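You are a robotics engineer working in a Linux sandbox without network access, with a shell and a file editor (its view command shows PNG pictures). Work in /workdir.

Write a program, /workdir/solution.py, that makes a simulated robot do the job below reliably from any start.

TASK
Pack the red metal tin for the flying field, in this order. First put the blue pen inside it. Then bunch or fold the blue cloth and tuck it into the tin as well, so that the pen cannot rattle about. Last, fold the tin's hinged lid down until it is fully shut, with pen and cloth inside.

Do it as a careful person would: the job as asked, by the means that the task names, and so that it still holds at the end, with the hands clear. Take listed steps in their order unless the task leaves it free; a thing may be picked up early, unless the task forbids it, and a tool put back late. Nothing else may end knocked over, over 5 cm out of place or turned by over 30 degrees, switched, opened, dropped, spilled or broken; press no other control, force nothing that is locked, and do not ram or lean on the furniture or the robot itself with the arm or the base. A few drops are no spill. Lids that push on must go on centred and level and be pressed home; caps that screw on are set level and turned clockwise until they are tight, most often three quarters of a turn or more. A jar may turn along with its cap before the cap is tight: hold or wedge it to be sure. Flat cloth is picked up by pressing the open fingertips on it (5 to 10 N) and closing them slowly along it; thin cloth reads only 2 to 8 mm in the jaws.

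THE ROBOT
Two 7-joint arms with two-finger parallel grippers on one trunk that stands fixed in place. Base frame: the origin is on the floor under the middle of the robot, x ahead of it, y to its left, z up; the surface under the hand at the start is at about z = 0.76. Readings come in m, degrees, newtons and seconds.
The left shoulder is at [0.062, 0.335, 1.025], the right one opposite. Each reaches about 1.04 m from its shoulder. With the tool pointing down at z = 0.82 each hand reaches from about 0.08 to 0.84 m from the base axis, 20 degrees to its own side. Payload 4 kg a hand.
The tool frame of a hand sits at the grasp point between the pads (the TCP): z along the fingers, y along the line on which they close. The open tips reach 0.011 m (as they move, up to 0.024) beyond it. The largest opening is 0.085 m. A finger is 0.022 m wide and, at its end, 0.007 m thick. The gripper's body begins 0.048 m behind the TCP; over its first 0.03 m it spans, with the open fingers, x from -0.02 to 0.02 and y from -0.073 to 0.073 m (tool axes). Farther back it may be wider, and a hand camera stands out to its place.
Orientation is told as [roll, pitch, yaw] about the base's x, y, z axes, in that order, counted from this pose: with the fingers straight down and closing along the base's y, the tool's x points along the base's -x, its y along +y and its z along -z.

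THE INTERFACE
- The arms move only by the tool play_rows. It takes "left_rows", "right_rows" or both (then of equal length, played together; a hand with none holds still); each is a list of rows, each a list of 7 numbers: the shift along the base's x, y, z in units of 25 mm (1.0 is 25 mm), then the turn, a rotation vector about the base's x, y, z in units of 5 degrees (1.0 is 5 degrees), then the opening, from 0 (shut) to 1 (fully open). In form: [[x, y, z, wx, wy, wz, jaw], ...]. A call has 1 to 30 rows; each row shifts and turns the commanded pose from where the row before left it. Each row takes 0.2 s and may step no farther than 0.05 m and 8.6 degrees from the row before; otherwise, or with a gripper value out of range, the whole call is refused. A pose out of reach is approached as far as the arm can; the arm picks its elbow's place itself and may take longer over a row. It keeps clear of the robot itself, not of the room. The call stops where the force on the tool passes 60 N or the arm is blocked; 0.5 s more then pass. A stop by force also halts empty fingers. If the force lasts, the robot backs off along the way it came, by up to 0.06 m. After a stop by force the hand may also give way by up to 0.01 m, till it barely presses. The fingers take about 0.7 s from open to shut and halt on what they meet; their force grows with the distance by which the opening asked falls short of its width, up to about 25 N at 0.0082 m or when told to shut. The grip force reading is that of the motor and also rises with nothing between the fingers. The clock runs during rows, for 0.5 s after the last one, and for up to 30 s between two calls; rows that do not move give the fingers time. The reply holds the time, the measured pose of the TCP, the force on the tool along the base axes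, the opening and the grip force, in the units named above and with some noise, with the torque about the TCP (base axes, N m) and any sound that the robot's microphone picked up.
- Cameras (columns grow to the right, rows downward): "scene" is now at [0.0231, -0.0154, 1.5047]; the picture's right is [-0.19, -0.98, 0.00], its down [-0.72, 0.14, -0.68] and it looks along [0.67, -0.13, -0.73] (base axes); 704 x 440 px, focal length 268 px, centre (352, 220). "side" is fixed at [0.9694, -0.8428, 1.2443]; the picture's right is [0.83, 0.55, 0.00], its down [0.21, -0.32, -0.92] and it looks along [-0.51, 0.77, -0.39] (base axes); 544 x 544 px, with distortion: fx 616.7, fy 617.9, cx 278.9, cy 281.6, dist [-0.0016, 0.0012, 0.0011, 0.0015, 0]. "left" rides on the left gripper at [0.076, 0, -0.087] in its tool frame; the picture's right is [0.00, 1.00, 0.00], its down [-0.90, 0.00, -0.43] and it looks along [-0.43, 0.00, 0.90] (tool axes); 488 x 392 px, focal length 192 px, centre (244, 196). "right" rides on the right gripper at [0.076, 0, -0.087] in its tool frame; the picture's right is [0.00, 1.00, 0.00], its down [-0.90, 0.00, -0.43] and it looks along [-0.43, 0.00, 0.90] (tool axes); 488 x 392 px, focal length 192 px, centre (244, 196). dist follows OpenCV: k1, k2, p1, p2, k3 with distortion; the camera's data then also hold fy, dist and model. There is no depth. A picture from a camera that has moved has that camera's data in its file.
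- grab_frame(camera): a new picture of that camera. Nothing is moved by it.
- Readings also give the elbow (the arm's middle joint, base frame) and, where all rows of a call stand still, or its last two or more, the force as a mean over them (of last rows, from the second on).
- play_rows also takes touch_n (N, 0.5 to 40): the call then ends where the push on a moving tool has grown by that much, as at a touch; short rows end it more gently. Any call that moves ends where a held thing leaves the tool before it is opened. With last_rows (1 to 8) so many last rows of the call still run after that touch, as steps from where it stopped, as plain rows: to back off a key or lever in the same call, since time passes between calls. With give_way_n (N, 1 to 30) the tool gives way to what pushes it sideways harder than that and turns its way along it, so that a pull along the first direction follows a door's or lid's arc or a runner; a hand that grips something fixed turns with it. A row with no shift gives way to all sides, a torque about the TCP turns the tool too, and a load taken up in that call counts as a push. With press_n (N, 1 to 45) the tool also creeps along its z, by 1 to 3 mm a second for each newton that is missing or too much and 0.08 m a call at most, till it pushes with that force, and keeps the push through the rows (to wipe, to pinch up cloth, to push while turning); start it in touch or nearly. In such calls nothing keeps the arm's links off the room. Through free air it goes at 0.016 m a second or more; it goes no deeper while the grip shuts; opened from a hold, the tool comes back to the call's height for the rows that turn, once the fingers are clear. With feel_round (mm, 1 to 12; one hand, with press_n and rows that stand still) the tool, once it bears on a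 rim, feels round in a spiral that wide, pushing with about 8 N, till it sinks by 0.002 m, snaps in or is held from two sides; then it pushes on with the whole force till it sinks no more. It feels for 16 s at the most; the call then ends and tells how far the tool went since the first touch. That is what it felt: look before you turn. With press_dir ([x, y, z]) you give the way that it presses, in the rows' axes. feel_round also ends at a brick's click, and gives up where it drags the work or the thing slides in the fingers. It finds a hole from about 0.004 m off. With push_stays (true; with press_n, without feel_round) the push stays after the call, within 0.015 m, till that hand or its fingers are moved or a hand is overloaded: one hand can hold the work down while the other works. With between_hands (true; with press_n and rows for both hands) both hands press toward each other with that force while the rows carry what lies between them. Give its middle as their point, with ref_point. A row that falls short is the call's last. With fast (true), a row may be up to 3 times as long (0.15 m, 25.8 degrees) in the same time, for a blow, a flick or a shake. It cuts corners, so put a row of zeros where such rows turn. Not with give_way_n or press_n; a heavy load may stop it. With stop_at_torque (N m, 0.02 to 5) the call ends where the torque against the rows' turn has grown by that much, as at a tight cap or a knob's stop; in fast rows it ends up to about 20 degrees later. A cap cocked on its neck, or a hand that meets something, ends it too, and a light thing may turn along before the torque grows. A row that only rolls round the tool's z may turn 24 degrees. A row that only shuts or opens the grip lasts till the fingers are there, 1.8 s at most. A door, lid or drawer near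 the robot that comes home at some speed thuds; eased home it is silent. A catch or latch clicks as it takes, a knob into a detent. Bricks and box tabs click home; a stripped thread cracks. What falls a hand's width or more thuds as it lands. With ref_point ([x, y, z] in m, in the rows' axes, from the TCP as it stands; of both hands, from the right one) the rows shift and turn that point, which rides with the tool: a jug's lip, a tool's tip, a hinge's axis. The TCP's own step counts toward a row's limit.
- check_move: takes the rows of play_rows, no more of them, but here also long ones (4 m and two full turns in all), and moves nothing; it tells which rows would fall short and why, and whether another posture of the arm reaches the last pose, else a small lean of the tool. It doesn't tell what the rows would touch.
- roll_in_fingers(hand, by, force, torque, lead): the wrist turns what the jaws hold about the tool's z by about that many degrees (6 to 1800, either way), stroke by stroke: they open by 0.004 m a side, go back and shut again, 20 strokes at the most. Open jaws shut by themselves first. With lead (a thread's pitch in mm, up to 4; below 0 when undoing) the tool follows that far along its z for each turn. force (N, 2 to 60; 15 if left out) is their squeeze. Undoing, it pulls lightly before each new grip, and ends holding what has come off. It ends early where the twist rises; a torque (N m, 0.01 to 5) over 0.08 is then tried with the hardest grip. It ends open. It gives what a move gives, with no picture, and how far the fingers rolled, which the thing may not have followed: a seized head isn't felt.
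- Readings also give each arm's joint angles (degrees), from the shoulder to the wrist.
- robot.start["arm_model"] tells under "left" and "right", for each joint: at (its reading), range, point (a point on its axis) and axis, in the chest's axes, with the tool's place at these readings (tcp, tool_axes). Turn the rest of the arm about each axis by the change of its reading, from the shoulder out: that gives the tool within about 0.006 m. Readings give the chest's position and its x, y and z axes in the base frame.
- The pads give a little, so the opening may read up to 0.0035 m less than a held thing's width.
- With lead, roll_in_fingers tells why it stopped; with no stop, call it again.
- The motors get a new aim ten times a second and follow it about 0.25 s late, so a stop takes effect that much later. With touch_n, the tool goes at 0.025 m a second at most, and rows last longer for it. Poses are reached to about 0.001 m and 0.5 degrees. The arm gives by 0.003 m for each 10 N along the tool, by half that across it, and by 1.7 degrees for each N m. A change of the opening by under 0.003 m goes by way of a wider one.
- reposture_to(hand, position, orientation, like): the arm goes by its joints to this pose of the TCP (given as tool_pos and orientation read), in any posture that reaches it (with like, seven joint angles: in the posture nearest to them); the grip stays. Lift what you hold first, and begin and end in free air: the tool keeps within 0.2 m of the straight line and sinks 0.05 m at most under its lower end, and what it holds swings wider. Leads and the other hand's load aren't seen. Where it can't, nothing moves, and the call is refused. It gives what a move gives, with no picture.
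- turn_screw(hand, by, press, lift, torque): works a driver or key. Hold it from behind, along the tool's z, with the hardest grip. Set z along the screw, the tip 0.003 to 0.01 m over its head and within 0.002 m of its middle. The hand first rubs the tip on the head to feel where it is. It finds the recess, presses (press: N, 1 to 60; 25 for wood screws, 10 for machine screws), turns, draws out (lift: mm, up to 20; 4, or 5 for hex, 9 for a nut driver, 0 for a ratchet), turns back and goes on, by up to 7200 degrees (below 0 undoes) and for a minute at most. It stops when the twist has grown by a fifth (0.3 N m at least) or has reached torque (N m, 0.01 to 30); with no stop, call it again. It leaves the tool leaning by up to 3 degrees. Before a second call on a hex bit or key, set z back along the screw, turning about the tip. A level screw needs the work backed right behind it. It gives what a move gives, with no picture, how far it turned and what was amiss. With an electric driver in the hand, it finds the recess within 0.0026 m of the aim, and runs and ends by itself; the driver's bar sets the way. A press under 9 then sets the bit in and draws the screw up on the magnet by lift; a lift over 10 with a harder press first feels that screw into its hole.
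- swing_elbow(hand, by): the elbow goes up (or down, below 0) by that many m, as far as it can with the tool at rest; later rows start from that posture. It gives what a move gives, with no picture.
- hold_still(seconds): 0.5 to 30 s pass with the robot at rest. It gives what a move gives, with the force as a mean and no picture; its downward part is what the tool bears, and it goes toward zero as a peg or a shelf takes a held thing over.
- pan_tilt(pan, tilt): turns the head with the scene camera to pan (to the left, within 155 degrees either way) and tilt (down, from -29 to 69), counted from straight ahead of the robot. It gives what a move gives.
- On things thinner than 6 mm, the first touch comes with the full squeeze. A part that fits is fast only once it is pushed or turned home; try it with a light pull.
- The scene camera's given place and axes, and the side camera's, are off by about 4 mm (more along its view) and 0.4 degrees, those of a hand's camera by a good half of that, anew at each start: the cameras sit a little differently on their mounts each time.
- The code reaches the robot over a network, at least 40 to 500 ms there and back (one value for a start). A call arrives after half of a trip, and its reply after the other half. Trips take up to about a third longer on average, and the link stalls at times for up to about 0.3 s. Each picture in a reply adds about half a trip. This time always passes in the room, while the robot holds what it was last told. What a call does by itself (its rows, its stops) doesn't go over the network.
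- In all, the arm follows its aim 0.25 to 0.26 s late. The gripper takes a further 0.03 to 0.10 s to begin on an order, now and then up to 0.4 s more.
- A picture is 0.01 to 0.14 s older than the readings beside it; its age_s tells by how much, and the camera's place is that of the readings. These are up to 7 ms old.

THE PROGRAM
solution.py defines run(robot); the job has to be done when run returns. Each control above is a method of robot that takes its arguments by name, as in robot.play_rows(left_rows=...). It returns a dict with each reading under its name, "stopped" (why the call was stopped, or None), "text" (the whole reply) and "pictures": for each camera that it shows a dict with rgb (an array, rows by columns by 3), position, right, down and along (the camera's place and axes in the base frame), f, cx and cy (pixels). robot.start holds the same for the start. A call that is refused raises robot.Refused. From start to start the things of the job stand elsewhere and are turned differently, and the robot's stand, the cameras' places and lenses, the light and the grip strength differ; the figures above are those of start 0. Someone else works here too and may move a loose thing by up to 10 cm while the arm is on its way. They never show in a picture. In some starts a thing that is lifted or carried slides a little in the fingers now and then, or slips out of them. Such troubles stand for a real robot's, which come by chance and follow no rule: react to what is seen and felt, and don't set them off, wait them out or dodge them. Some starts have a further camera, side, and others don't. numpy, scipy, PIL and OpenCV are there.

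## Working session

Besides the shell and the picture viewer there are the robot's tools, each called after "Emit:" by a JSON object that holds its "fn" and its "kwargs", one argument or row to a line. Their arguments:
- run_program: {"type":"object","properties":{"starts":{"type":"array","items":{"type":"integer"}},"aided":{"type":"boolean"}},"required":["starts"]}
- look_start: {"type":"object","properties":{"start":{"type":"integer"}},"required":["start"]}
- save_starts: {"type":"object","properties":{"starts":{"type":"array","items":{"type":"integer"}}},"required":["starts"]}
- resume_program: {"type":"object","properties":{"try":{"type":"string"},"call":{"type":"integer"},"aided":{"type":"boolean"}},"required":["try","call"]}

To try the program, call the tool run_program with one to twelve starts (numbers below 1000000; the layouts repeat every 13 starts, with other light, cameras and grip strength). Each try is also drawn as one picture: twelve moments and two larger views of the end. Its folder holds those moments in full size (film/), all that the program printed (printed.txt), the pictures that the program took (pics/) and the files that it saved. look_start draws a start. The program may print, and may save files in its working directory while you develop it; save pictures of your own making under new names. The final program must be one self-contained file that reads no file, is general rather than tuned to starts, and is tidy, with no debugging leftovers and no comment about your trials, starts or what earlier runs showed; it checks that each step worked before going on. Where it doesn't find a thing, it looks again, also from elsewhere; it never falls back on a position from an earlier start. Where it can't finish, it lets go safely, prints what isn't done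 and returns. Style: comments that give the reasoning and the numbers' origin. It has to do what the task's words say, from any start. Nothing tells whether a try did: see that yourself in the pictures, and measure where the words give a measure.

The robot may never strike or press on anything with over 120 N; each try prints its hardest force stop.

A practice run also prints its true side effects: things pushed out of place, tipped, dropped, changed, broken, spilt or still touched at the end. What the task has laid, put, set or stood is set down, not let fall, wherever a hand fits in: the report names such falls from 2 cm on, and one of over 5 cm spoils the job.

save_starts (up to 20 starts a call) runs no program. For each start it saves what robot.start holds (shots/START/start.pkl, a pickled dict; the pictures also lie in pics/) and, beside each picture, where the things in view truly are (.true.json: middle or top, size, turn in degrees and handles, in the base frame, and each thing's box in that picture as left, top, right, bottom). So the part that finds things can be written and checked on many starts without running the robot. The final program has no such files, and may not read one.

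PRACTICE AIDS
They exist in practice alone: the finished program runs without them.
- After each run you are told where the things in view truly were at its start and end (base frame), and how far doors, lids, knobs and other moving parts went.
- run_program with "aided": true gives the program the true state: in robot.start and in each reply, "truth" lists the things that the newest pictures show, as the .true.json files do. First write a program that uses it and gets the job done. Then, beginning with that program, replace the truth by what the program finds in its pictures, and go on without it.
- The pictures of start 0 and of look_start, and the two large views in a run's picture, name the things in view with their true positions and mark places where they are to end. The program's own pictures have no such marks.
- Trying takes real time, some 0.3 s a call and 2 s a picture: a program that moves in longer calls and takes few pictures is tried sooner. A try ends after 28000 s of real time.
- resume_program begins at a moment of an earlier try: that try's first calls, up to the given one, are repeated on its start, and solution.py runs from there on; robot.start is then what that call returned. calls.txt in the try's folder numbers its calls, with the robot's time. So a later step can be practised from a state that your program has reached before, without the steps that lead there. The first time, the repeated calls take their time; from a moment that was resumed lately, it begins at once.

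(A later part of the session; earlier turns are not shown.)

View /workdir/v/m2.png

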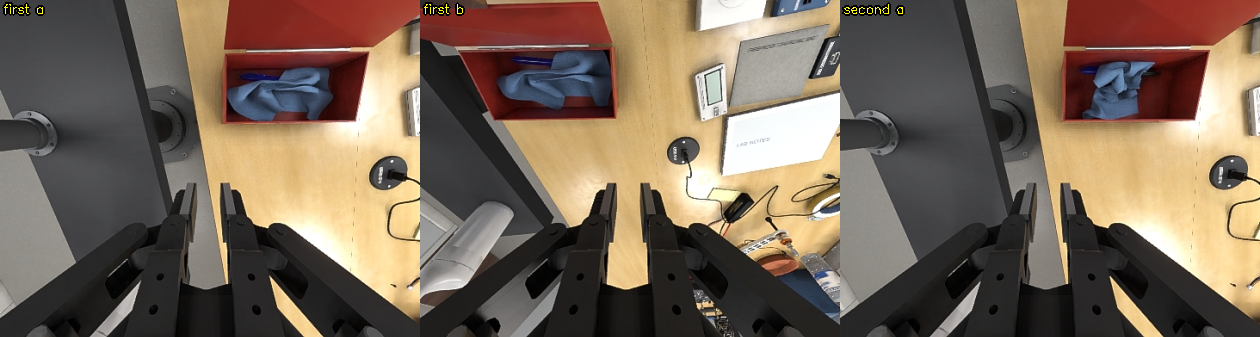

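Emit:
{"fn": "run_program", "kwargs": {
  "starts": [13001,26003,39005,52007,65009,78011]
}}

```text
start 13001: the program ran to its end; ended at 183 s after 79 calls; force stops 0; side effects: none; picture: runs/038_start13001/film.png
truly, at the start (base frame, m): blue pen middle [0.809, -0.251, 0.765], turned -163.0 degrees; battery tin middle [0.332, -0.087, 0.793], turned 91.0 degrees; lint-free cloth middle [0.402, -0.327, 0.761]; battery tin lid middle [0.27, -0.088, 0.878], turned to 102.0 degrees (shut 0.0, open 102.0); third propeller nut middle [0.578, -0.455, 0.869], turned -90.0 degrees; third motor middle [0.578, -0.455, 0.834], turned to 0.0 degrees (shut 0.0, open 360.0); radio module middle [0.669, -0.605, 0.844], turned -40.0 degrees; drone power socket middle [0.715, -0.512, 0.828], turned -6.0 degrees; yellow battery power plug middle [0.717, -0.491, 0.825], turned -6.0 degrees; usb supply plug middle [0.63, -0.14, 0.783], turned -90.0 degrees; servo tester mains plug middle [0.685, 0.11, 0.785], turned -90.0 degrees; cell checker middle [0.675, -0.025, 0.77], turned -78.0 degrees; gyro board middle [0.742, -0.567, 0.837], turned -40.0 degrees; bench scale tare button middle [0.566, 0.216, 0.779], slid to -0.0 (shut 0.0, open 0.002); red battery lead middle [0.74, -0.43, 0.809]; drone return lead middle [0.722, -0.548, 0.806]
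truly, at the end (base frame, m): blue pen middle [0.31, -0.086, 0.768], turned -89.0 degrees; battery tin middle [0.33, -0.087, 0.793], turned 91.0 degrees; lint-free cloth middle [0.328, -0.095, 0.775]; battery tin lid middle [0.335, -0.087, 0.828], turned to -0.0 degrees (shut 0.0, open 102.0)
truly, parts that move: battery tin lid turns from 0 (shut) to 102 (open) degrees: 102 at the start, -0 to 102 on the way, -0 at the end; third motor turns from 0 (shut) to 360 (open) degrees: 0 at the start, 0 to 0 on the way, 0 at the end; bench scale tare button slides from 0 (shut) to 2 (open) mm: -0 at the start, -0 to -0 on the way, -0 at the end; notebook cover turns from 0 (shut) to 180 (open) degrees: -0 at the start, -0 to -0 on the way, -0 at the end; second motor turns from 0 (shut) to 360 (open) degrees: 0 at the start, 0 to 0 on the way, 0 at the end; top drawer unit drawer slides from 0 (shut) to 455 (open) mm: 0 at the start, 0 to 0 on the way, 0 at the end; servo tester knob turns from 0 (shut) to 180 (open) degrees: 90 at the start, 90 to 90 on the way, 90 at the end
Done: the pen and the cloth are in the tin, and its lid is shut.

start 26003: the program ran to its end; ended at 196 s after 79 calls; force stops 0; side effects: none; picture: runs/038_start26003/film.png
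truly, at the start (base frame, m): blue pen middle [0.808, -0.351, 0.765], turned -163.0 degrees; battery tin middle [0.373, 0.035, 0.793], turned -150.0 degrees; lint-free cloth middle [0.402, -0.427, 0.761]; battery tin lid middle [0.404, -0.019, 0.878], turned to 102.0 degrees (shut 0.0, open 102.0); usb supply plug middle [0.63, -0.24, 0.783], turned -90.0 degrees; bench scale tare button middle [0.566, 0.116, 0.779], slid to -0.0 (shut 0.0, open 0.002); third propeller nut middle [0.578, -0.555, 0.869], turned -90.0 degrees; third motor middle [0.578, -0.555, 0.834], turned to 0.0 degrees (shut 0.0, open 360.0); servo tester mains cord middle [0.644, 0.049, 0.77]; bench scale middle [0.645, 0.165, 0.769], turned -90.0 degrees; servo tester mains plug middle [0.685, 0.01, 0.785], turned -90.0 degrees; cell checker middle [0.675, -0.125, 0.77], turned -78.0 degrees; yellow note pad middle [0.741, -0.396, 0.763], turned 73.0 degrees
truly, at the end (base frame, m): blue pen middle [0.39, 0.005, 0.768], turned -156.0 degrees; battery tin middle [0.374, 0.033, 0.793], turned -151.0 degrees; lint-free cloth middle [0.378, 0.022, 0.778]; battery tin lid middle [0.372, 0.038, 0.828], turned to -0.0 degrees (shut 0.0, open 102.0)
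truly, parts that move: battery tin lid turns from 0 (shut) to 102 (open) degrees: 102 at the start, -0 to 102 on the way, -0 at the end; bench scale tare button slides from 0 (shut) to 2 (open) mm: -0 at the start, -0 to -0 on the way, -0 at the end; third motor turns from 0 (shut) to 360 (open) degrees: 0 at the start, 0 to 0 on the way, 0 at the end; notebook cover turns from 0 (shut) to 180 (open) degrees: -0 at the start, -0 to -0 on the way, -0 at the end; second motor turns from 0 (shut) to 360 (open) degrees: 0 at the start, 0 to 0 on the way, 0 at the end; servo tester switch turns from -22 (shut) to 22 (open) degrees: -22 at the start, -22 to -22 on the way, -22 at the end; servo tester knob turns from 0 (shut) to 180 (open) degrees: 90 at the start, 90 to 90 on the way, 90 at the end; top drawer unit drawer slides from 0 (shut) to 455 (open) mm: 0 at the start, 0 to 0 on the way, 0 at the end
Done: the pen and the cloth are in the tin, and its lid is shut.

start 39005: the program ran to its end; ended at 170 s after 70 calls; force stops 0; side effects: none; picture: runs/038_start39005/film.png
truly, at the start (base frame, m): blue pen middle [0.808, -0.301, 0.765], turned -163.0 degrees; battery tin middle [0.426, -0.068, 0.793], turned 104.0 degrees; lint-free cloth middle [0.402, -0.377, 0.761]; battery tin lid middle [0.366, -0.083, 0.878], turned to 102.0 degrees (shut 0.0, open 102.0); third propeller nut middle [0.578, -0.505, 0.869], turned -90.0 degrees; third motor middle [0.578, -0.505, 0.834], turned to 0.0 degrees (shut 0.0, open 360.0); servo tester mains plug middle [0.685, 0.06, 0.785], turned -90.0 degrees; servo tester mains cord middle [0.644, 0.099, 0.77]; bench scale tare button middle [0.566, 0.166, 0.779], slid to -0.0 (shut 0.0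, open 0.002); cell checker middle [0.675, -0.075, 0.77], turned -78.0 degrees; usb supply plug middle [0.63, -0.19, 0.783], turned -90.0 degrees; servo tester knob middle [0.78, 0.072, 0.786], turned to 90.0 degrees (shut 0.0, open 180.0); servo tester switch middle [0.775, 0.115, 0.791], turned to -22.0 degrees (shut -22.0, open 22.0); bench scale middle [0.645, 0.215, 0.769], turned -90.0 degrees; servo tester middle [0.78, 0.072, 0.771], turned -90.0 degrees; fireproof charging mat middle [0.775, -0.055, 0.762], turned -90.0 degrees
truly, at the end (base frame, m): blue pen middle [0.391, -0.075, 0.768], turned -80.0 degrees; battery tin middle [0.425, -0.069, 0.793], turned 104.0 degrees; lint-free cloth middle [0.422, -0.069, 0.775]; battery tin lid middle [0.429, -0.067, 0.828], turned to -0.0 degrees (shut 0.0, open 102.0); bench scale tare button middle [0.566, 0.166, 0.779], slid to -0.0 (shut 0.0, open 0.002)
truly, parts that move: battery tin lid turns from 0 (shut) to 102 (open) degrees: 102 at the start, -0 to 102 on the way, -0 at the end; third motor turns from 0 (shut) to 360 (open) degrees: 0 at the start, 0 to 0 on the way, 0 at the end; bench scale tare button slides from 0 (shut) to 2 (open) mm: -0 at the start, -0 to -0 on the way, -0 at the end; servo tester knob turns from 0 (shut) to 180 (open) degrees: 90 at the start, 90 to 90 on the way, 90 at the end; servo tester switch turns from -22 (shut) to 22 (open) degrees: -22 at the start, -22 to -22 on the way, -22 at the end; notebook cover turns from 0 (shut) to 180 (open) degrees: -0 at the start, -0 to -0 on the way, -0 at the end; second motor turns from 0 (shut) to 360 (open) degrees: 0 at the start, 0 to 0 on the way, 0 at the end; top drawer unit drawer slides from 0 (shut) to 455 (open)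 mm: 0 at the start, 0 to 0 on the way, 0 at the end
Done: the pen and the cloth are in the tin, and its lid is shut.

start 52007: the program ran to its end; ended at 220 s after 89 calls; force stops 0; side effects: none; picture: runs/038_start52007/film.png
truly, at the start (base frame, m): blue pen middle [0.809, -0.351, 0.765], turned -163.0 degrees; battery tin middle [0.503, -0.16, 0.793], turned 49.0 degrees; lint-free cloth middle [0.402, -0.427, 0.761]; battery tin lid middle [0.456, -0.119, 0.878], turned to 102.0 degrees (shut 0.0, open 102.0); servo tester mains plug middle [0.685, 0.01, 0.785], turned -90.0 degrees; servo tester mains cord middle [0.644, 0.049, 0.77]; bench scale tare button middle [0.566, 0.116, 0.779], slid to -0.0 (shut 0.0, open 0.002); cell checker middle [0.675, -0.125, 0.77], turned -78.0 degrees; usb supply plug middle [0.63, -0.24, 0.783], turned -90.0 degrees; third propeller nut middle [0.578, -0.555, 0.869], turned -90.0 degrees; servo tester knob middle [0.78, 0.022, 0.786], turned to 90.0 degrees (shut 0.0, open 180.0); servo tester switch middle [0.775, 0.065, 0.791], turned to -22.0 degrees (shut -22.0, open 22.0); bench scale middle [0.645, 0.165, 0.769], turned -90.0 degrees; servo tester middle [0.78, 0.022, 0.771], turned -90.0 degrees; third motor middle [0.578, -0.555, 0.834], turned to 0.0 degrees (shut 0.0, open 360.0); fireproof charging mat middle [0.775, -0.105, 0.762], turned -90.0 degrees
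truly, at the end (base frame, m): blue pen middle [0.526, -0.18, 0.768], turned -136.0 degrees; battery tin middle [0.501, -0.159, 0.793], turned 49.0 degrees; lint-free cloth middle [0.506, -0.163, 0.773]; battery tin lid middle [0.505, -0.162, 0.828], turned to -0.0 degrees (shut 0.0, open 102.0); servo tester mains plug middle [0.685, 0.01, 0.785], turned -90.0 degrees; servo tester mains cord middle [0.644, 0.049, 0.77]; bench scale tare button middle [0.566, 0.116, 0.779], slid to -0.0 (shut 0.0, open 0.002); cell checker middle [0.675, -0.125, 0.77], turned -78.0 degrees; usb supply plug middle [0.63, -0.24, 0.783], turned -90.0 degrees; servo tester knob middle [0.78, 0.022, 0.786], turned to 90.0 degrees (shut 0.0, open 180.0); servo tester switch middle [0.775, 0.065, 0.791], turned to -22.0 degrees (shut -22.0, open 22.0); bench scale middle [0.645, 0.165, 0.769], turned -90.0 degrees; servo tester middle [0.78, 0.022, 0.771], turned -90.0 degrees; fireproof charging mat middle [0.775, -0.105, 0.762], turned -90.0 degrees
truly, parts that move: battery tin lid turns from 0 (shut) to 102 (open) degrees: 102 at the start, -0 to 102 on the way, -0 at the end; bench scale tare button slides from 0 (shut) to 2 (open) mm: -0 at the start, -0 to -0 on the way, -0 at the end; servo tester knob turns from 0 (shut) to 180 (open) degrees: 90 at the start, 90 to 90 on the way, 90 at the end; servo tester switch turns from -22 (shut) to 22 (open) degrees: -22 at the start, -22 to -22 on the way, -22 at the end; third motor turns from 0 (shut) to 360 (open) degrees: 0 at the start, 0 to 0 on the way, 0 at the end; notebook cover turns from 0 (shut) to 180 (open) degrees: -0 at the start, -0 to -0 on the way, -0 at the end; second motor turns from 0 (shut) to 360 (open) degrees: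 0 at the start, 0 to 0 on the way, 0 at the end; top drawer unit drawer slides from 0 (shut) to 455 (open) mm: 0 at the start, 0 to 0 on the way, 0 at the end
Done: the pen and the cloth are in the tin, and its lid is shut.

start 65009: the program ran to its end; ended at 219 s after 85 calls; force stops 0; side effects: none; picture: runs/038_start65009/film.png
truly, at the start (base frame, m): blue pen middle [0.808, -0.301, 0.765], turned -163.0 degrees; battery tin middle [0.386, 0.027, 0.793], turned -177.0 degrees; lint-free cloth middle [0.402, -0.377, 0.761]; battery tin lid middle [0.39, -0.035, 0.878], turned to 102.0 degrees (shut 0.0, open 102.0); third propeller nut middle [0.578, -0.505, 0.869], turned -90.0 degrees; third motor middle [0.578, -0.505, 0.834], turned to 0.0 degrees (shut 0.0, open 360.0); bench scale tare button middle [0.566, 0.166, 0.779], slid to -0.0 (shut 0.0, open 0.002); usb supply plug middle [0.63, -0.19, 0.783], turned -90.0 degrees; servo tester mains cord middle [0.644, 0.099, 0.77]; servo tester mains plug middle [0.685, 0.06, 0.785], turned -90.0 degrees; bench scale middle [0.645, 0.215, 0.769], turned -90.0 degrees; red battery lead middle [0.74, -0.48, 0.809]; black battery lead middle [0.734, -0.481, 0.803]; yellow note pad middle [0.741, -0.346, 0.763], turned 73.0 degrees; yellow battery power plug middle [0.717, -0.541, 0.825], turned -6.0 degrees; drone power socket middle [0.715, -0.562, 0.828], turned -6.0 degrees
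truly, at the end (base frame, m): blue pen middle [0.391, 0.028, 0.768], turned -179.0 degrees; battery tin middle [0.386, 0.026, 0.793], turned -177.0 degrees; lint-free cloth middle [0.384, 0.021, 0.779]; battery tin lid middle [0.386, 0.031, 0.828], turned to -0.0 degrees (shut 0.0, open 102.0)
truly, parts that move: battery tin lid turns from 0 (shut) to 102 (open) degrees: 102 at the start, -0 to 102 on the way, -0 at the end; third motor turns from 0 (shut) to 360 (open) degrees: 0 at the start, 0 to 0 on the way, 0 at the end; bench scale tare button slides from 0 (shut) to 2 (open) mm: -0 at the start, -0 to -0 on the way, -0 at the end; notebook cover turns from 0 (shut) to 180 (open) degrees: -0 at the start, -0 to -0 on the way, -0 at the end; second motor turns from 0 (shut) to 360 (open) degrees: 0 at the start, 0 to 0 on the way, 0 at the end; servo tester switch turns from -22 (shut) to 22 (open) degrees: -22 at the start, -22 to -22 on the way, -22 at the end; servo tester knob turns from 0 (shut) to 180 (open) degrees: 90 at the start, 90 to 90 on the way, 90 at the end; top drawer unit drawer slides from 0 (shut) to 455 (open) mm: 0 at the start, 0 to 0 on the way, 0 at the end
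Trying again: stopped in row 10 (right hand): the held thing left the tool; the commanded pose is now the measured one.
Trying again: the tin is no longer under the hand.
Trying again: the tin is no longer under the hand.
Trying again: the tin is no longer under the hand.
Done: the pen and the cloth are in the tin, and its lid is shut.

start 78011: the program ran to its end; ended at 173 s after 69 calls; force stops 0; side effects: none; picture: runs/038_start78011/film.png
truly, at the start (base frame, m): blue pen middle [0.808, -0.351, 0.765], turned -163.0 degrees; battery tin middle [0.419, 0.091, 0.793], turned -35.0 degrees; lint-free cloth middle [0.402, -0.427, 0.761]; battery tin lid middle [0.454, 0.142, 0.878], turned to 102.0 degrees (shut 0.0, open 102.0); usb supply plug middle [0.63, -0.24, 0.783], turned -90.0 degrees; third propeller nut middle [0.578, -0.555, 0.869], turned -90.0 degrees; third motor middle [0.578, -0.555, 0.834], turned to 0.0 degrees (shut 0.0, open 360.0); cell checker middle [0.675, -0.125, 0.77], turned -78.0 degrees; yellow note pad middle [0.741, -0.396, 0.763], turned 73.0 degrees; bench scale tare button middle [0.566, 0.116, 0.779], slid to -0.0 (shut 0.0, open 0.002); red battery lead middle [0.74, -0.53, 0.809]; black battery lead middle [0.734, -0.531, 0.803]
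truly, at the end (base frame, m): blue pen middle [0.433, 0.106, 0.768], turned 146.0 degrees; battery tin middle [0.42, 0.093, 0.793], turned -35.0 degrees; lint-free cloth middle [0.428, 0.1, 0.777]; battery tin lid middle [0.418, 0.089, 0.828], turned to -0.0 degrees (shut 0.0, open 102.0); bench scale tare button middle [0.566, 0.116, 0.779], slid to -0.0 (shut 0.0, open 0.002); servo tester mains plug middle [0.685, 0.01, 0.785], turned -90.0 degrees; servo tester mains cord middle [0.644, 0.049, 0.77]; cell checker middle [0.675, -0.125, 0.77], turned -78.0 degrees; bench scale middle [0.645, 0.165, 0.769], turned -90.0 degrees; usb supply plug middle [0.63, -0.24, 0.783], turned -90.0 degrees; servo tester knob middle [0.78, 0.022, 0.786], turned to 90.0 degrees (shut 0.0, open 180.0); servo tester middle [0.78, 0.022, 0.771], turned -90.0 degrees
truly, parts that move: battery tin lid turns from 0 (shut) to 102 (open) degrees: 102 at the start, -0 to 102 on the way, -0 at the end; third motor turns from 0 (shut) to 360 (open) degrees: 0 at the start, 0 to 0 on the way, 0 at the end; bench scale tare button slides from 0 (shut) to 2 (open) mm: -0 at the start, -0 to -0 on the way, -0 at the end; servo tester knob turns from 0 (shut) to 180 (open) degrees: 90 at the start, 90 to 90 on the way, 90 at the end; notebook cover turns from 0 (shut) to 180 (open) degrees: -0 at the start, -0 to -0 on the way, -0 at the end; top drawer unit drawer slides from 0 (shut) to 455 (open) mm: 0 at the start, 0 to 0 on the way, 0 at the end
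Done: the pen and the cloth are in the tin, and its lid is shut.
```

```bash
cd /workdir && md5sum solution.py && wc -l src/*.py && ls runs/038_start65009 runs/038_start65009/pics && cat runs/038_start65009/printed.txt && cat runs/038_start65009/calls.txt
```

```text
0ee8da856d9ccb0eb5781742fcff2076  solution.py
  129 src/a_head.py
  412 src/b_see.py
  178 src/c_arm.py
  574 src/d_job.py
 1293 total
runs/038_start65009:
calls.txt
film
film.png
pics
printed.txt
solution.py

runs/038_start65009/pics:
000_left.json
000_left.png
000_right.json
000_right.png
000_scene.json
000_scene.png
000_side.json
000_side.png
006_scene.json
006_scene.png
009_right.json
009_right.png
012_right.json
012_right.png
015_right.json
015_right.png
017_right.json
017_right.png
020_right.json
020_right.png
022_right.json
022_right.png
032_right.json
032_right.png
035_right.json
035_right.png
039_right.json
039_right.png
041_right.json
041_right.png
044_right.json
044_right.png
053_right.json
053_right.png
055_right.json
055_right.png
063_right.json
063_right.png
066_right.json
066_right.png
068_right.json
068_right.png
071_right.json
071_right.png
073_right.json
073_right.png
076_right.json
076_right.png
078_right.json
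078_right.png
081_right.json
081_right.png
083_right.json
083_right.png
086_right.json
086_right.png
088_right.json
088_right.png
091_right.json
091_right.png
106_right.json
106_right.png
108_right.json
108_right.png
Trying again: stopped in row 10 (right hand): the held thing left the tool; the commanded pose is now the measured one.
Trying again: the tin is no longer under the hand.
Trying again: the tin is no longer under the hand.
Trying again: the tin is no longer under the hand.
Done: the pen and the cloth are in the tin, and its lid is shut.
1 8.1 s reposture_to
2 15.7 s reposture_to
3 17.0 s pan_tilt
4 17.2 s grab_frame
5 22.8 s play_rows
6 23.0 s grab_frame
7 29.7 s play_rows
8 29.9 s grab_frame
9 37.4 s play_rows
10 37.6 s grab_frame
11 40.5 s play_rows
12 40.6 s grab_frame
13 43.9 s play_rows
14 44.0 s grab_frame
15 45.9 s play_rows
16 46.1 s grab_frame
17 47.5 s play_rows
18 49.9 s play_rows
19 51.0 s play_rows
20 52.5 s play_rows
21 54.2 s play_rows
22 56.7 s play_rows
23 61.6 s play_rows
24 61.8 s grab_frame
25 63.9 s play_rows
26 64.1 s grab_frame
27 66.8 s play_rows
28 69.2 s play_rows
29 69.3 s grab_frame
30 73.7 s play_rows
31 73.9 s grab_frame
32 78.3 s play_rows
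33 78.5 s grab_frame
34 80.7 s play_rows
35 83.2 s play_rows
36 93.3 s play_rows
37 95.2 s play_rows
38 97.5 s play_rows
39 102.8 s play_rows
40 103.0 s grab_frame
41 105.1 s play_rows
42 105.3 s grab_frame
43 109.3 s play_rows
44 112.2 s play_rows
45 113.5 s play_rows
46 116.2 s play_rows
47 120.8 s play_rows
48 121.0 s grab_frame
49 124.4 s play_rows
50 124.6 s grab_frame
51 129.0 s play_rows
52 129.2 s grab_frame
53 132.1 s play_rows
54 132.3 s grab_frame
55 138.9 s play_rows
56 139.1 s grab_frame
57 145.7 s play_rows
58 145.9 s grab_frame
59 148.8 s play_rows
60 149.0 s grab_frame
61 155.6 s play_rows
62 155.8 s grab_frame
63 162.0 s play_rows
64 162.2 s grab_frame
65 165.1 s play_rows
66 165.3 s grab_frame
67 171.9 s play_rows
68 172.1 s grab_frame
69 178.4 s play_rows
70 178.6 s grab_frame
71 182.6 s play_rows
72 189.3 s play_rows
73 190.6 s play_rows
74 195.7 s play_rows
75 197.0 s play_rows
76 198.9 s play_rows
77 200.4 s play_rows
78 203.3 s play_rows
79 206.5 s play_rows
80 208.4 s play_rows
81 213.0 s play_rows
82 213.2 s grab_frame
83 216.6 s play_rows
84 216.8 s grab_frame
85 218.6 s play_rows
```

```bash
cd /workdir && cat src/a_head.py src/b_see.py
```

```text
"""Pack the red tin: pen in, cloth on top of it, lid down.

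The right hand does the carrying and its camera does the measuring. Every step
looks again just before it touches anything, since things may have been moved,
and checks its result before the next step begins.

Lengths are in m and angles in degrees, in the base frame unless noted.
"""
import functools
import itertools
import math
from typing import NamedTuple

import cv2
import numpy as np
from scipy.ndimage import map_coordinates
from scipy.optimize import least_squares
from scipy.spatial.transform import Rotation

TABLE = 0.76                      # height of the bench, from the robot's description
BENCH_EDGE = 0.265                # x of its near edge, measured in the head camera's pictures
UP = np.array([0.0, 0.0, 1.0])

# The tin, measured in rectified hand-camera pictures. Its own axes are "along"
# (the hinge), "back" (toward the hinge) and "up", from the middle of its foot.
HALF_LENGTH, HALF_WIDTH, RIM = 0.098, 0.046, 0.066
WALL = 0.0025
HINGE_BACK = 0.0487               # the hinge lies at rim height, just behind the back wall
LID_SPAN = (0.002, 0.096)         # the lid's sheet, counted from the hinge
LID_SHEET = 0.003                 # its thickness
LID_OPEN = 102.0                  # where the open lid rests
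TAB_END = 0.114                   # the metal tab stands out beyond the lid's free edge

# The pen, measured likewise: a blue barrel, then a silver ring and a black tip.
PEN_LENGTH, PEN_BARREL, PEN_RADIUS = 0.14, 0.095, 0.005

# The gripper, from the robot's description.
FULL_GAP = 0.085
TIP_OPEN, TIP_SHUT = 0.011, 0.024  # how far the fingertips reach beyond the TCP
CAMERA_OUT, CAMERA_UP = 0.076, 0.087   # the hand camera's place along the tool's x, and above the TCP

# The shut gripper's outline, measured in the side camera's pictures: how far it stands out
# at these heights above the TCP. Opening adds half the gap along y, up to HAND_WIDEST.
HAND_HEIGHTS = (-0.024, 0.0, 0.022, 0.070, 0.085)
HAND_HALF_Y = (0.007, 0.017, 0.036, 0.065, 0.065)
HAND_CAMERA_SIDE = (0.011, 0.011, 0.020, 0.030, 0.095)
HAND_FAR_SIDE = (0.011, 0.011, 0.020, 0.030, 0.060)
HAND_WIDEST = 0.073


class Setback(Exception):
    """Something did not go as planned; the step is taken up again from a fresh look."""


class NoRoom(Setback):
    """No pose for a grip is both in reach and clear of the tin."""


class Unfinished(Exception):
    """A step cannot be completed; the text says what is left undone."""


# ---------------------------------------------------------------- geometry

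class Pose(NamedTuple):
    """The TCP's place, and the tool's axes as columns."""
    place: np.ndarray
    axes: np.ndarray

    def shifted(self, by):
        return Pose(self.place + by, self.axes)

    def drawn_back(self, distance):
        """This pose moved back along the fingers."""
        return self.shifted(-distance * self.axes[:, 2])


def direction(degrees):
    """The level unit vector with this heading."""
    return np.array([math.cos(math.radians(degrees)), math.sin(math.radians(degrees)), 0.0])


def heading(vector):
    return math.degrees(math.atan2(vector[1], vector[0]))


def wrap(degrees):
    return (degrees + 180.0) % 360.0 - 180.0


def level_distance(a, b):
    return math.hypot(a[0] - b[0], a[1] - b[1])


def corner_angle(a, b, opposite):
    """The angle between the sides a and b of a triangle."""
    return math.degrees(math.acos(np.clip((a * a + b * b - opposite * opposite) / (2 * a * b), -1, 1)))


def meeting_point(line, other_line):
    """The point of a line that is nearest to another; each line is given by two points."""
    (a, b), (c, d) = line, other_line
    return a + (b - a) * np.linalg.lstsq(np.column_stack([b - a, c - d]), c - a, rcond=None)[0][0]


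def turn(rotation_vector):
    return Rotation.from_rotvec(rotation_vector, degrees=True).as_matrix()


def angle_between(axes, other_axes):
    return math.degrees(Rotation.from_matrix(axes @ other_axes.T).magnitude())


def fingers_down(camera_heading):
    """Tool axes (as columns) with the fingers straight down and the camera on the given side."""
    x = direction(camera_heading)
    return np.column_stack([x, np.cross(-UP, x), -UP])


def leaning(axes, toward, degrees):
    """These tool axes, tipped so that the wrist leans toward a level direction."""
    return turn(np.cross(UP, toward) * degrees) @ axes


def tip_reach(gap):
    """How far the fingertips reach beyond the TCP; their links swing on an arc as they open."""
    return TIP_SHUT - (TIP_SHUT - TIP_OPEN) * (gap / FULL_GAP) ** 2


# ---------------------------------------------------------------- pictures

class View:
    """One picture with its camera and its colour masks."""

    def __init__(self, picture, finger_gap=None, mount=None):
        """finger_gap is given for a hand camera; mount corrects its place (see set_mount)."""
        self.focal = np.array([picture["f"], picture.get("fy", picture["f"])])
        self.centre = np.array([picture["cx"], picture["cy"]]) - 0.5   # pixel middles are whole numbers
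        self.told_eye = np.array(picture["position"], float)
        self.told_axes = np.array([picture["right"], picture["down"], picture["along"]], float)
        self.set_mount(np.zeros(6) if mount is None else mount)
        rgb = np.ascontiguousarray(picture["rgb"])
        if picture.get("dist") is not None:
            lens = np.array([[self.focal[0], 0, self.centre[0]], [0, self.focal[1], self.centre[1]], [0, 0, 1]])
            rgb = cv2.undistort(rgb, lens, np.array(picture["dist"], float))
        self.rgb = cv2.GaussianBlur(rgb.astype(np.float32), (0, 0), 0.6)
        self.shape = rgb.shape[:2]

        # The hues are: tin 0 to 8, bench 31 to 42, cloth 212 to 219, pen 237 to 264, each
        # range allowing for the cameras' colour casts. The limits lie between them.
        hue, saturation, value = cv2.split(cv2.cvtColor(self.rgb / 255, cv2.COLOR_RGB2HSV))
        self.value = value
        self.red = ((hue < 17) | (hue > 335)) & (saturation > 0.42) & (value > 0.04)
        self.cloth = (hue > 200) & (hue < 229) & (saturation > 0.26) & (value > 0.2)
        self.pen = (hue >= 229) & (hue < 280) & (saturation > 0.3) & (saturation * value > 0.09)
        self.pen &= ~(grown(self.red, 2) & grown(self.cloth, 2))   # red and light blue blur into the pen's hue
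        self.bluish = self.rgb[..., 2] > self.rgb[..., 0]   # enough to tell things from the tin's dark red inside
        self.fingers = self._finger_mask(finger_gap)

    def _finger_mask(self, gap):
        """Where the hand's own fingers may be: a roof shape with a slot between the pads.

        The tips appear just below the picture's middle row, about 0.12 m from the
        lens. The linkage falls away from them by at least 0.38 rows a column, and
        the palm closes the slot 118 rows below the middle.
        """
        if gap is None:
            return np.zeros(self.shape, bool)
        rows, columns = np.indices(self.shape)
        aside = np.abs(columns - self.centre[0]) - self.focal[0] * gap / 2 / 0.12
        below = rows - self.centre[1]
        return (below > 4 + 0.38 * np.maximum(aside - 22, 0)) & ((aside > -4) | (below > 118))

    def set_mount(self, mount):
        """Correct the told pose by a shift and a turn, both in the camera's own axes."""
        self.eye = self.told_eye + mount[:3] @ self.told_axes
        self.axes = turn(mount[3:]).T @ self.told_axes

    def depth(self, points):
        return (points - self.eye) @ self.axes[2]

    def project(self, points):
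        local = (points - self.eye) @ self.axes.T
        return self.centre + self.focal * local[..., :2] / np.maximum(local[..., 2:], 1e-3)

    def rays(self, pixels):
        flat = (np.asarray(pixels, float) - self.centre) / self.focal
        return flat @ self.axes[:2] + self.axes[2]

    def at_height(self, pixels, z):
        """Where the pixels' rays meet the level plane at z (far off, for rays that rise)."""
        rays = self.rays(pixels)
        return self.eye + rays * (z - self.eye[2]) / np.minimum(rays[..., 2:], -1e-3)

    def sample(self, image, pixels, outside=0.0):
        return map_coordinates(image.astype(np.float32), [pixels[..., 1], pixels[..., 0]], order=1, cval=outside)

    def fill(self, points):
        """The mask of the convex body spanned by the points, as far as it is before the lens."""
        mask = np.zeros(self.shape, np.uint8)
        points = points[self.depth(points) > 0.01]
        if len(points) >= 3:
            outline = cv2.convexHull(np.round(self.project(points) * 8).astype(np.int32))
            cv2.fillConvexPoly(mask, outline, 1, shift=3)
        return mask > 0

    def cuts_off(self, pixels):
        """Whether a patch runs into the picture's border or the fingers."""
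        return bool((pixels < 2).any() or (pixels > np.array(self.shape[::-1]) - 3).any()
                    or self.fingers[np.minimum(pixels[:, 1] + 2, self.shape[0] - 1), pixels[:, 0]].any())


def grown(mask, pixels):
    return cv2.dilate(mask.astype(np.uint8), np.ones((2 * pixels + 1,) * 2, np.uint8)) > 0


def patches(mask, least, bridge=0):
    """The (column, row) pixels of each patch, largest first; gaps of 2 * bridge pixels are crossed."""
    count, labels = cv2.connectedComponents(grown(mask, bridge).astype(np.uint8))
    sizes = np.bincount(labels[mask], minlength=count)
    return [np.argwhere(mask & (labels == k))[:, ::-1] for k in np.argsort(-sizes) if k and sizes[k] >= least]


def on_bench(point):
    """Whether a place is on the part of the bench that the hands can work on."""
    return 0.15 < point[0] < 1.0 and abs(point[1]) < 0.9


# ---------------------------------------------------------------- finding the tin

class Block(NamedTuple):
    """A rectangular body: its middle, its axes (as rows) and its half sizes."""
    middle: np.ndarray
    axes: np.ndarray
    half: np.ndarray

    def points(self, shares):
        return self.middle + (shares * self.half) @ self.axes


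def _block_edges():
    """Points along the 12 edges of a block, in shares of its half sizes, with the axis each runs along."""
    shares, runs = [], []
    for run, count in enumerate((28, 14, 10)):
        for a, b in itertools.product((-1, 1), repeat=2):
            for t in np.linspace(-1, 1, count):
                shares.append(np.insert([float(a), float(b)], run, t))
                runs.append(run)
    return np.array(shares), np.array(runs)


EDGE_SHARES, EDGE_RUNS = _block_edges()


class Tin(NamedTuple):
    """Where the tin stands, the heading of its hinge, and how far its lid is open."""
    x: float
    y: float
    yaw: float
    lid: float

    @property
    def along(self):
        return direction(self.yaw)

    @property
    def back(self):
        return direction(self.yaw + 90)

    def point(self, along=0.0, back=0.0, up=0.0):
        return np.array([self.x, self.y, TABLE + up]) + along * self.along + back * self.back

    def local(self, points):
        return (points - self.point()) @ np.array([self.along, self.back, UP]).T

    def spoke(self, angle):
        """The direction from the hinge across the lid, were it open by this angle."""
        return -self.back * math.cos(math.radians(angle)) + UP * math.sin(math.radians(angle))

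    def on_lid(self, angle, out):
        return self.point(0, HINGE_BACK, RIM) + out * self.spoke(angle)

    def blocks(self):
        near, far = LID_SPAN
        top = self.spoke(self.lid + 90)
        body = Block(self.point(up=RIM / 2), np.array([self.along, self.back, UP]),
                     np.array([HALF_LENGTH, HALF_WIDTH, RIM / 2]))
        lid = Block(self.on_lid(self.lid, (near + far) / 2) + top * LID_SHEET / 2,
                    np.array([self.along, self.spoke(self.lid), top]),
                    np.array([HALF_LENGTH, (far - near) / 2, LID_SHEET / 2]))
        return body, lid

    def silhouette(self, view):
        body, lid = self.blocks()
        return view.fill(body.points(EDGE_SHARES)) | view.fill(lid.points(EDGE_SHARES))

    def mouth(self, view, margin=0.0):
        """The mask of the opening inside the rim, widened by the margin."""
        half = np.array([HALF_LENGTH - WALL + margin, HALF_WIDTH - WALL + margin, 0.0])
        return view.fill(Block(self.point(up=RIM), np.array([self.along, self.back, UP]), half).points(EDGE_SHARES))

    @functools.lru_cache(maxsize=1)
    def skeleton(self):
        """Points along the edges of the body and all over the lid."""
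        body, lid = self.blocks()
        across_lid = [self.on_lid(self.lid, out) + along * self.along
                      for out in np.linspace(0.03, TAB_END, 8) for along in np.linspace(-0.09, 0.09, 19)]
        return np.vstack([body.points(EDGE_SHARES), lid.points(EDGE_SHARES), across_lid])

    def obstructs(self, pose, gap, margin=0.004):
        """Whether the hand, come along its fingers to this pose, would touch the tin's rim or lid."""
        x, y, z = ((self.skeleton() - pose.place) @ pose.axes).T
        half_y = np.minimum(np.interp(-z, HAND_HEIGHTS, HAND_HALF_Y) + gap / 2, HAND_WIDEST)
        return bool(((z < tip_reach(gap) + margin) & (np.abs(y) < half_y + margin)
                     & (x < np.interp(-z, HAND_HEIGHTS, HAND_CAMERA_SIDE) + margin)
                     & (-x < np.interp(-z, HAND_HEIGHTS, HAND_FAR_SIDE) + margin)).any())

    def shift_from(self, other):
        """How far the tin's ends lie from where they lay."""
        return max(level_distance(self.point(end), other.point(end)) for end in (-HALF_LENGTH, HALF_LENGTH))


def tin_match(tin, view):
    """Overlap (0 to 1) of the model's silhouette with the red near it, where nothing hides it."""
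    model = tin.silhouette(view)
    judged = grown(model, 25) & ~(view.fingers | view.cloth | view.pen | (tin.mouth(view) & view.bluish))
    return (model & view.red & judged).sum() / max(((model | view.red) & judged).sum(), 500)


def outline_marks(tin, view, reach):
    """Pair points of the model's outline with the nearest edge of the red, within reach pixels.

    Gives, for the body and the lid: the points (as shares), the edge pixels and the outward normals.
    """
    model = tin.silhouette(view)
    hidden = grown(view.fingers | view.cloth | view.pen, 2)
    steps = np.arange(-reach - 2, reach + 2.1, 0.5)
    marks = []
    for block in tin.blocks():
        # An edge is on the outline where exactly one of its two faces is turned to the lens.
        eye = (view.eye - block.middle) @ block.axes.T / block.half
        facing = (EDGE_SHARES * eye > 1) & (np.arange(3) != EDGE_RUNS[:, None])
        points = block.points(EDGE_SHARES)
        pixels = view.project(points)
        run = view.project(points + 1e-4 * block.axes[EDGE_RUNS]) - pixels
        normals = run[:, ::-1] * [1, -1] / (np.linalg.norm(run, axis=1, keepdims=True) + 1e-12)
        inward = view.project(points + 1e-3 * (block.middle - points)) - pixels
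        normals *= -np.sign((normals * inward).sum(1, keepdims=True))
        keep = ((facing.sum(1) == 1) & (np.abs(EDGE_SHARES).min(1) < 0.99) & (view.depth(points) > 0.02)
                & (view.sample(model, pixels + 3 * normals, 1) < 0.1)
                & (view.sample(model, pixels - 3 * normals) > 0.9))
        shares, pixels, normals = EDGE_SHARES[keep], pixels[keep], normals[keep]

        # The edge is the steepest change of colour with red 2 pixels inside it and none 2 outside.
        lines = pixels[:, None] + steps[:, None] * normals[:, None]
        colour = np.stack([view.sample(view.rgb[..., k], lines) for k in range(3)], -1)
        red, blocked = view.sample(view.red, lines) > 0.5, view.sample(hidden, lines, 1) > 0
        slope = np.linalg.norm(colour[:, 5:-3] - colour[:, 3:-5], axis=-1)
        allowed = red[:, :-8] & ~red[:, 8:] & ~blocked[:, :-8] & ~blocked[:, 8:]
        best = np.argmax(slope * allowed / (1 + np.abs(steps[4:-4]) / reach), axis=1)
        found = allowed.any(1)
        near = slope ** 4 * (np.abs(np.arange(slope.shape[1]) - best[:, None]) <= 2) + 1e-9
        offsets = near @ steps[4:-4] / near.sum(1)
        marks.append((shares[found], (pixels + offsets[:, None] * normals)[found], normals[found]))
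    return marks


def fit_tin(tin, views, free_mount=False):
    """Slide the model until its outline lies on the red edges in all the views.

    With free_mount the views are one hand camera's, from opposite sides, and the
    error of its mount is solved for too. Gives the tin and the mount.
    """
    start = np.r_[tin, np.zeros(6 if free_mount else 0)]
    # Loose ties to the first guess settle what the views leave open. Those of the mount
    # are its errors as the robot's description gives them.
    spread = np.array([0.02, 0.02, 10.0, 5.0] + [0.0025] * 3 + [0.25] * 3)[:len(start)]

    def misfit(values, marks):
        blocks, errors = Tin(*values[:4]).blocks(), [(values - start) / spread]
        for view, view_marks in zip(views, marks):
            if free_mount:
                view.set_mount(values[4:])
            for block, (shares, edges, normals) in zip(blocks, view_marks):
                errors.append(((view.project(block.points(shares)) - edges) * normals).sum(1))
        return np.concatenate(errors)

    values = start
    for reach in (12, 7, 4, 3):
        marks = [outline_marks(Tin(*values[:4]), view, reach) for view in views]
        values = least_squares(misfit, values, args=(marks,), x_scale=spread, loss="cauchy",
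                               f_scale=reach / 3, max_nfev=12).x
        misfit(values, marks)         # leaves the views at the solved mount
    return Tin(*map(float, values[:4])), values[4:]


def search_tin(views, last=None):
    """The tin that best explains a large red patch in these views, or None.

    One silhouette may fit two ways round when the lid shows edge-on, so every guess is
    judged in all the views. A shut tin always does, so it is taken to face as it last did.
    """
    def score(tin):
        return sum(tin_match(tin, view) for view in views)

    shapes = [(yaw, LID_OPEN) for yaw in range(0, 360, 15)]
    if last is not None:
        shapes += [(last.yaw + turned, 0.0) for turned in range(-45, 46, 15)]
    fits = []
    for view in views:
        guesses = []
        for pixels in patches(view.red & ~view.fingers, 400, bridge=3)[:2]:
            seen = view.at_height(pixels.mean(0), TABLE + RIM)
            if not on_bench(seen):
                continue
            for yaw, lid in shapes:
                # Lay the middle of the model's silhouette on the middle of the patch.
                tin = Tin(seen[0], seen[1], yaw, lid)
                for _ in range(2):
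                    shape = cv2.moments((tin.silhouette(view) & ~view.fingers).astype(np.uint8))
                    if shape["m00"]:
                        middle = np.array([shape["m10"], shape["m01"]]) / shape["m00"]
                        shift = seen - view.at_height(middle, TABLE + RIM)
                        tin = tin._replace(x=tin.x + shift[0], y=tin.y + shift[1])
                guesses.append(tin)
        fits += [fit_tin(tin, views)[0] for tin in sorted(guesses, key=score)[-3:]]
    return max(fits, key=score, default=None)


# ---------------------------------------------------------------- finding the pen and the cloth

class Pen(NamedTuple):
    """The middle of the blue barrel, the direction of the tip, how like the pen it is, and whether all of it shows."""
    barrel: np.ndarray
    tipward: np.ndarray
    likeness: float
    whole: bool

    @property
    def middle(self):
        return self.barrel + self.tipward * (PEN_LENGTH - PEN_BARREL) / 2


def spread_axes(points):
    """The mean of points on a level plane, and the directions of their length and width."""
    mean = points.mean(0)
    lengthwise = np.append(np.linalg.eigh(np.cov((points - mean)[:, :2].T))[1][:, 1], 0.0)
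    return mean, lengthwise, np.cross(UP, lengthwise)


def find_pens(view, z=TABLE + PEN_RADIUS):
    """Thin deep-blue streaks of about the barrel's size lying at this height, the likeliest first."""
    pens = []
    for pixels in patches(view.pen & ~view.fingers, 12, bridge=2):
        points = view.at_height(pixels, z)
        mean, lengthwise, crosswise = spread_axes(points)
        if not on_bench(mean):
            continue
        along = (points - mean) @ lengthwise
        length = np.ptp(along)
        width = np.std((points - mean) @ crosswise) * math.sqrt(12)   # of an evenly filled strip
        if not 0.55 * PEN_BARREL < length < 1.5 * PEN_BARREL or width > 0.22 * length:
            continue
        barrel = mean + lengthwise * (along.min() + along.max()) / 2
        # The black tip lies 0.016 to 0.032 m beyond one end of the blue: the darker end.
        beyond = (length / 2 + np.linspace(0.016, 0.032, 9))[:, None]
        light = [view.sample(view.value, view.project(barrel + sign * beyond * lengthwise), 1).mean()
                 for sign in (1, -1)]
        tipward = lengthwise if light[0] < light[1] else -lengthwise
        likeness = math.exp(-((length - PEN_BARREL) / 0.035) ** 2 - ((width - 2 * PEN_RADIUS) / 0.012) ** 2)
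        whole = length > 0.085 and not view.cuts_off(pixels)   # blur takes up to 0.009 off the length
        pens.append(Pen(barrel, tipward, likeness * (0.6 if view.cuts_off(pixels) else 1.0), whole))
    return sorted(pens, key=lambda pen: -pen.likeness)


class Cloth(NamedTuple):
    """A light-blue patch: its middle, the direction of its length, its size, and whether all of it shows."""
    middle: np.ndarray
    lengthwise: np.ndarray
    length: float
    area: float
    whole: bool


def find_cloths(view, z=TABLE):
    """Light-blue patches on the bench, largest first."""
    cloths = []
    for pixels in patches(view.cloth & ~view.fingers, 150, bridge=1):
        points = view.at_height(pixels, z)
        outline = cv2.convexHull(points[:, :2].astype(np.float32))
        (x, y), sides, angle = cv2.minAreaRect(outline)
        # A pixel covers depth^2 / f^2 square to its ray, and more on a slanting plane.
        area = (view.depth(points) ** 2 / view.focal.prod() / np.abs(view.rays(pixels)[:, 2])).sum()
        if on_bench((x, y)) and max(sides) < 0.32 and area > 0.002:
            lengthwise = direction(angle if sides[0] > sides[1] else angle + 90)
            cloths.append(Cloth(np.array([x, y, z]), lengthwise, max(sides), area, not view.cuts_off(pixels)))
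    return sorted(cloths, key=lambda cloth: -cloth.area)


def cloth_share(tin, views):
    """How much of the tin's mouth shows cloth; all of the cloth fills a quarter to a half of it."""
    return np.mean([(view.bluish & ~view.pen)[tin.mouth(view)].mean() for view in views])


class RimSpot(NamedTuple):
    """A place on the rim in the tin's own axes, and the direction from its wall into the tin."""
    along: float
    back: float
    inward: np.ndarray


def covered_stretch(start, end, views):
    """Points 0.003 apart along the longest stretch of a level line that cloth covers in all the views."""
    points = np.linspace(start, end, round(level_distance(start, end) / 0.003))
    covered = np.all([view.sample(view.cloth, view.project(points)) > 0.5 for view in views], axis=0)
    groups = itertools.groupby(range(len(points)), key=covered.__getitem__)
    return points[max((list(group) for is_covered, group in groups if is_covered), key=len, default=[])]


def cloth_on_rim(tin, views, margin):
    """The spot where cloth covers most of the rim, widened by the margin; None if the rim is bare."""
    corners = [tin.point(a * (HALF_LENGTH + margin), b * (HALF_WIDTH + margin), RIM)
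               for a, b in ((1, 1), (-1, 1), (-1, -1), (1, -1))]
    walls = [(covered_stretch(start, end, views), direction(heading(end - start) + 90))
             for start, end in zip(corners, corners[1:] + corners[:1])]
    stretch, inward = max(walls, key=lambda wall: len(wall[0]))
    return RimSpot(*tin.local(stretch.mean(0))[:2], inward) if len(stretch) else None


def cloth_on_lid(tin, views):
    """How far along the tin the cloth hangs over the open lid's upper edge; None if it does not."""
    edge = tin.on_lid(tin.lid, LID_SPAN[1] - 0.005)   # just on the sheet, which hides what lies behind it
    stretch = covered_stretch(edge - HALF_LENGTH * tin.along, edge + HALF_LENGTH * tin.along, views)
    return tin.local(stretch.mean(0))[0] if len(stretch) > 4 else None


def cloth_sticks_out(tin, views):
    """Whether any view shows cloth at the outline of the shut tin; a caught corner covers 60 pixels or more."""
    return any((view.cloth & grown(tin.silhouette(view), 6)).sum() > 15 for view in views)
```

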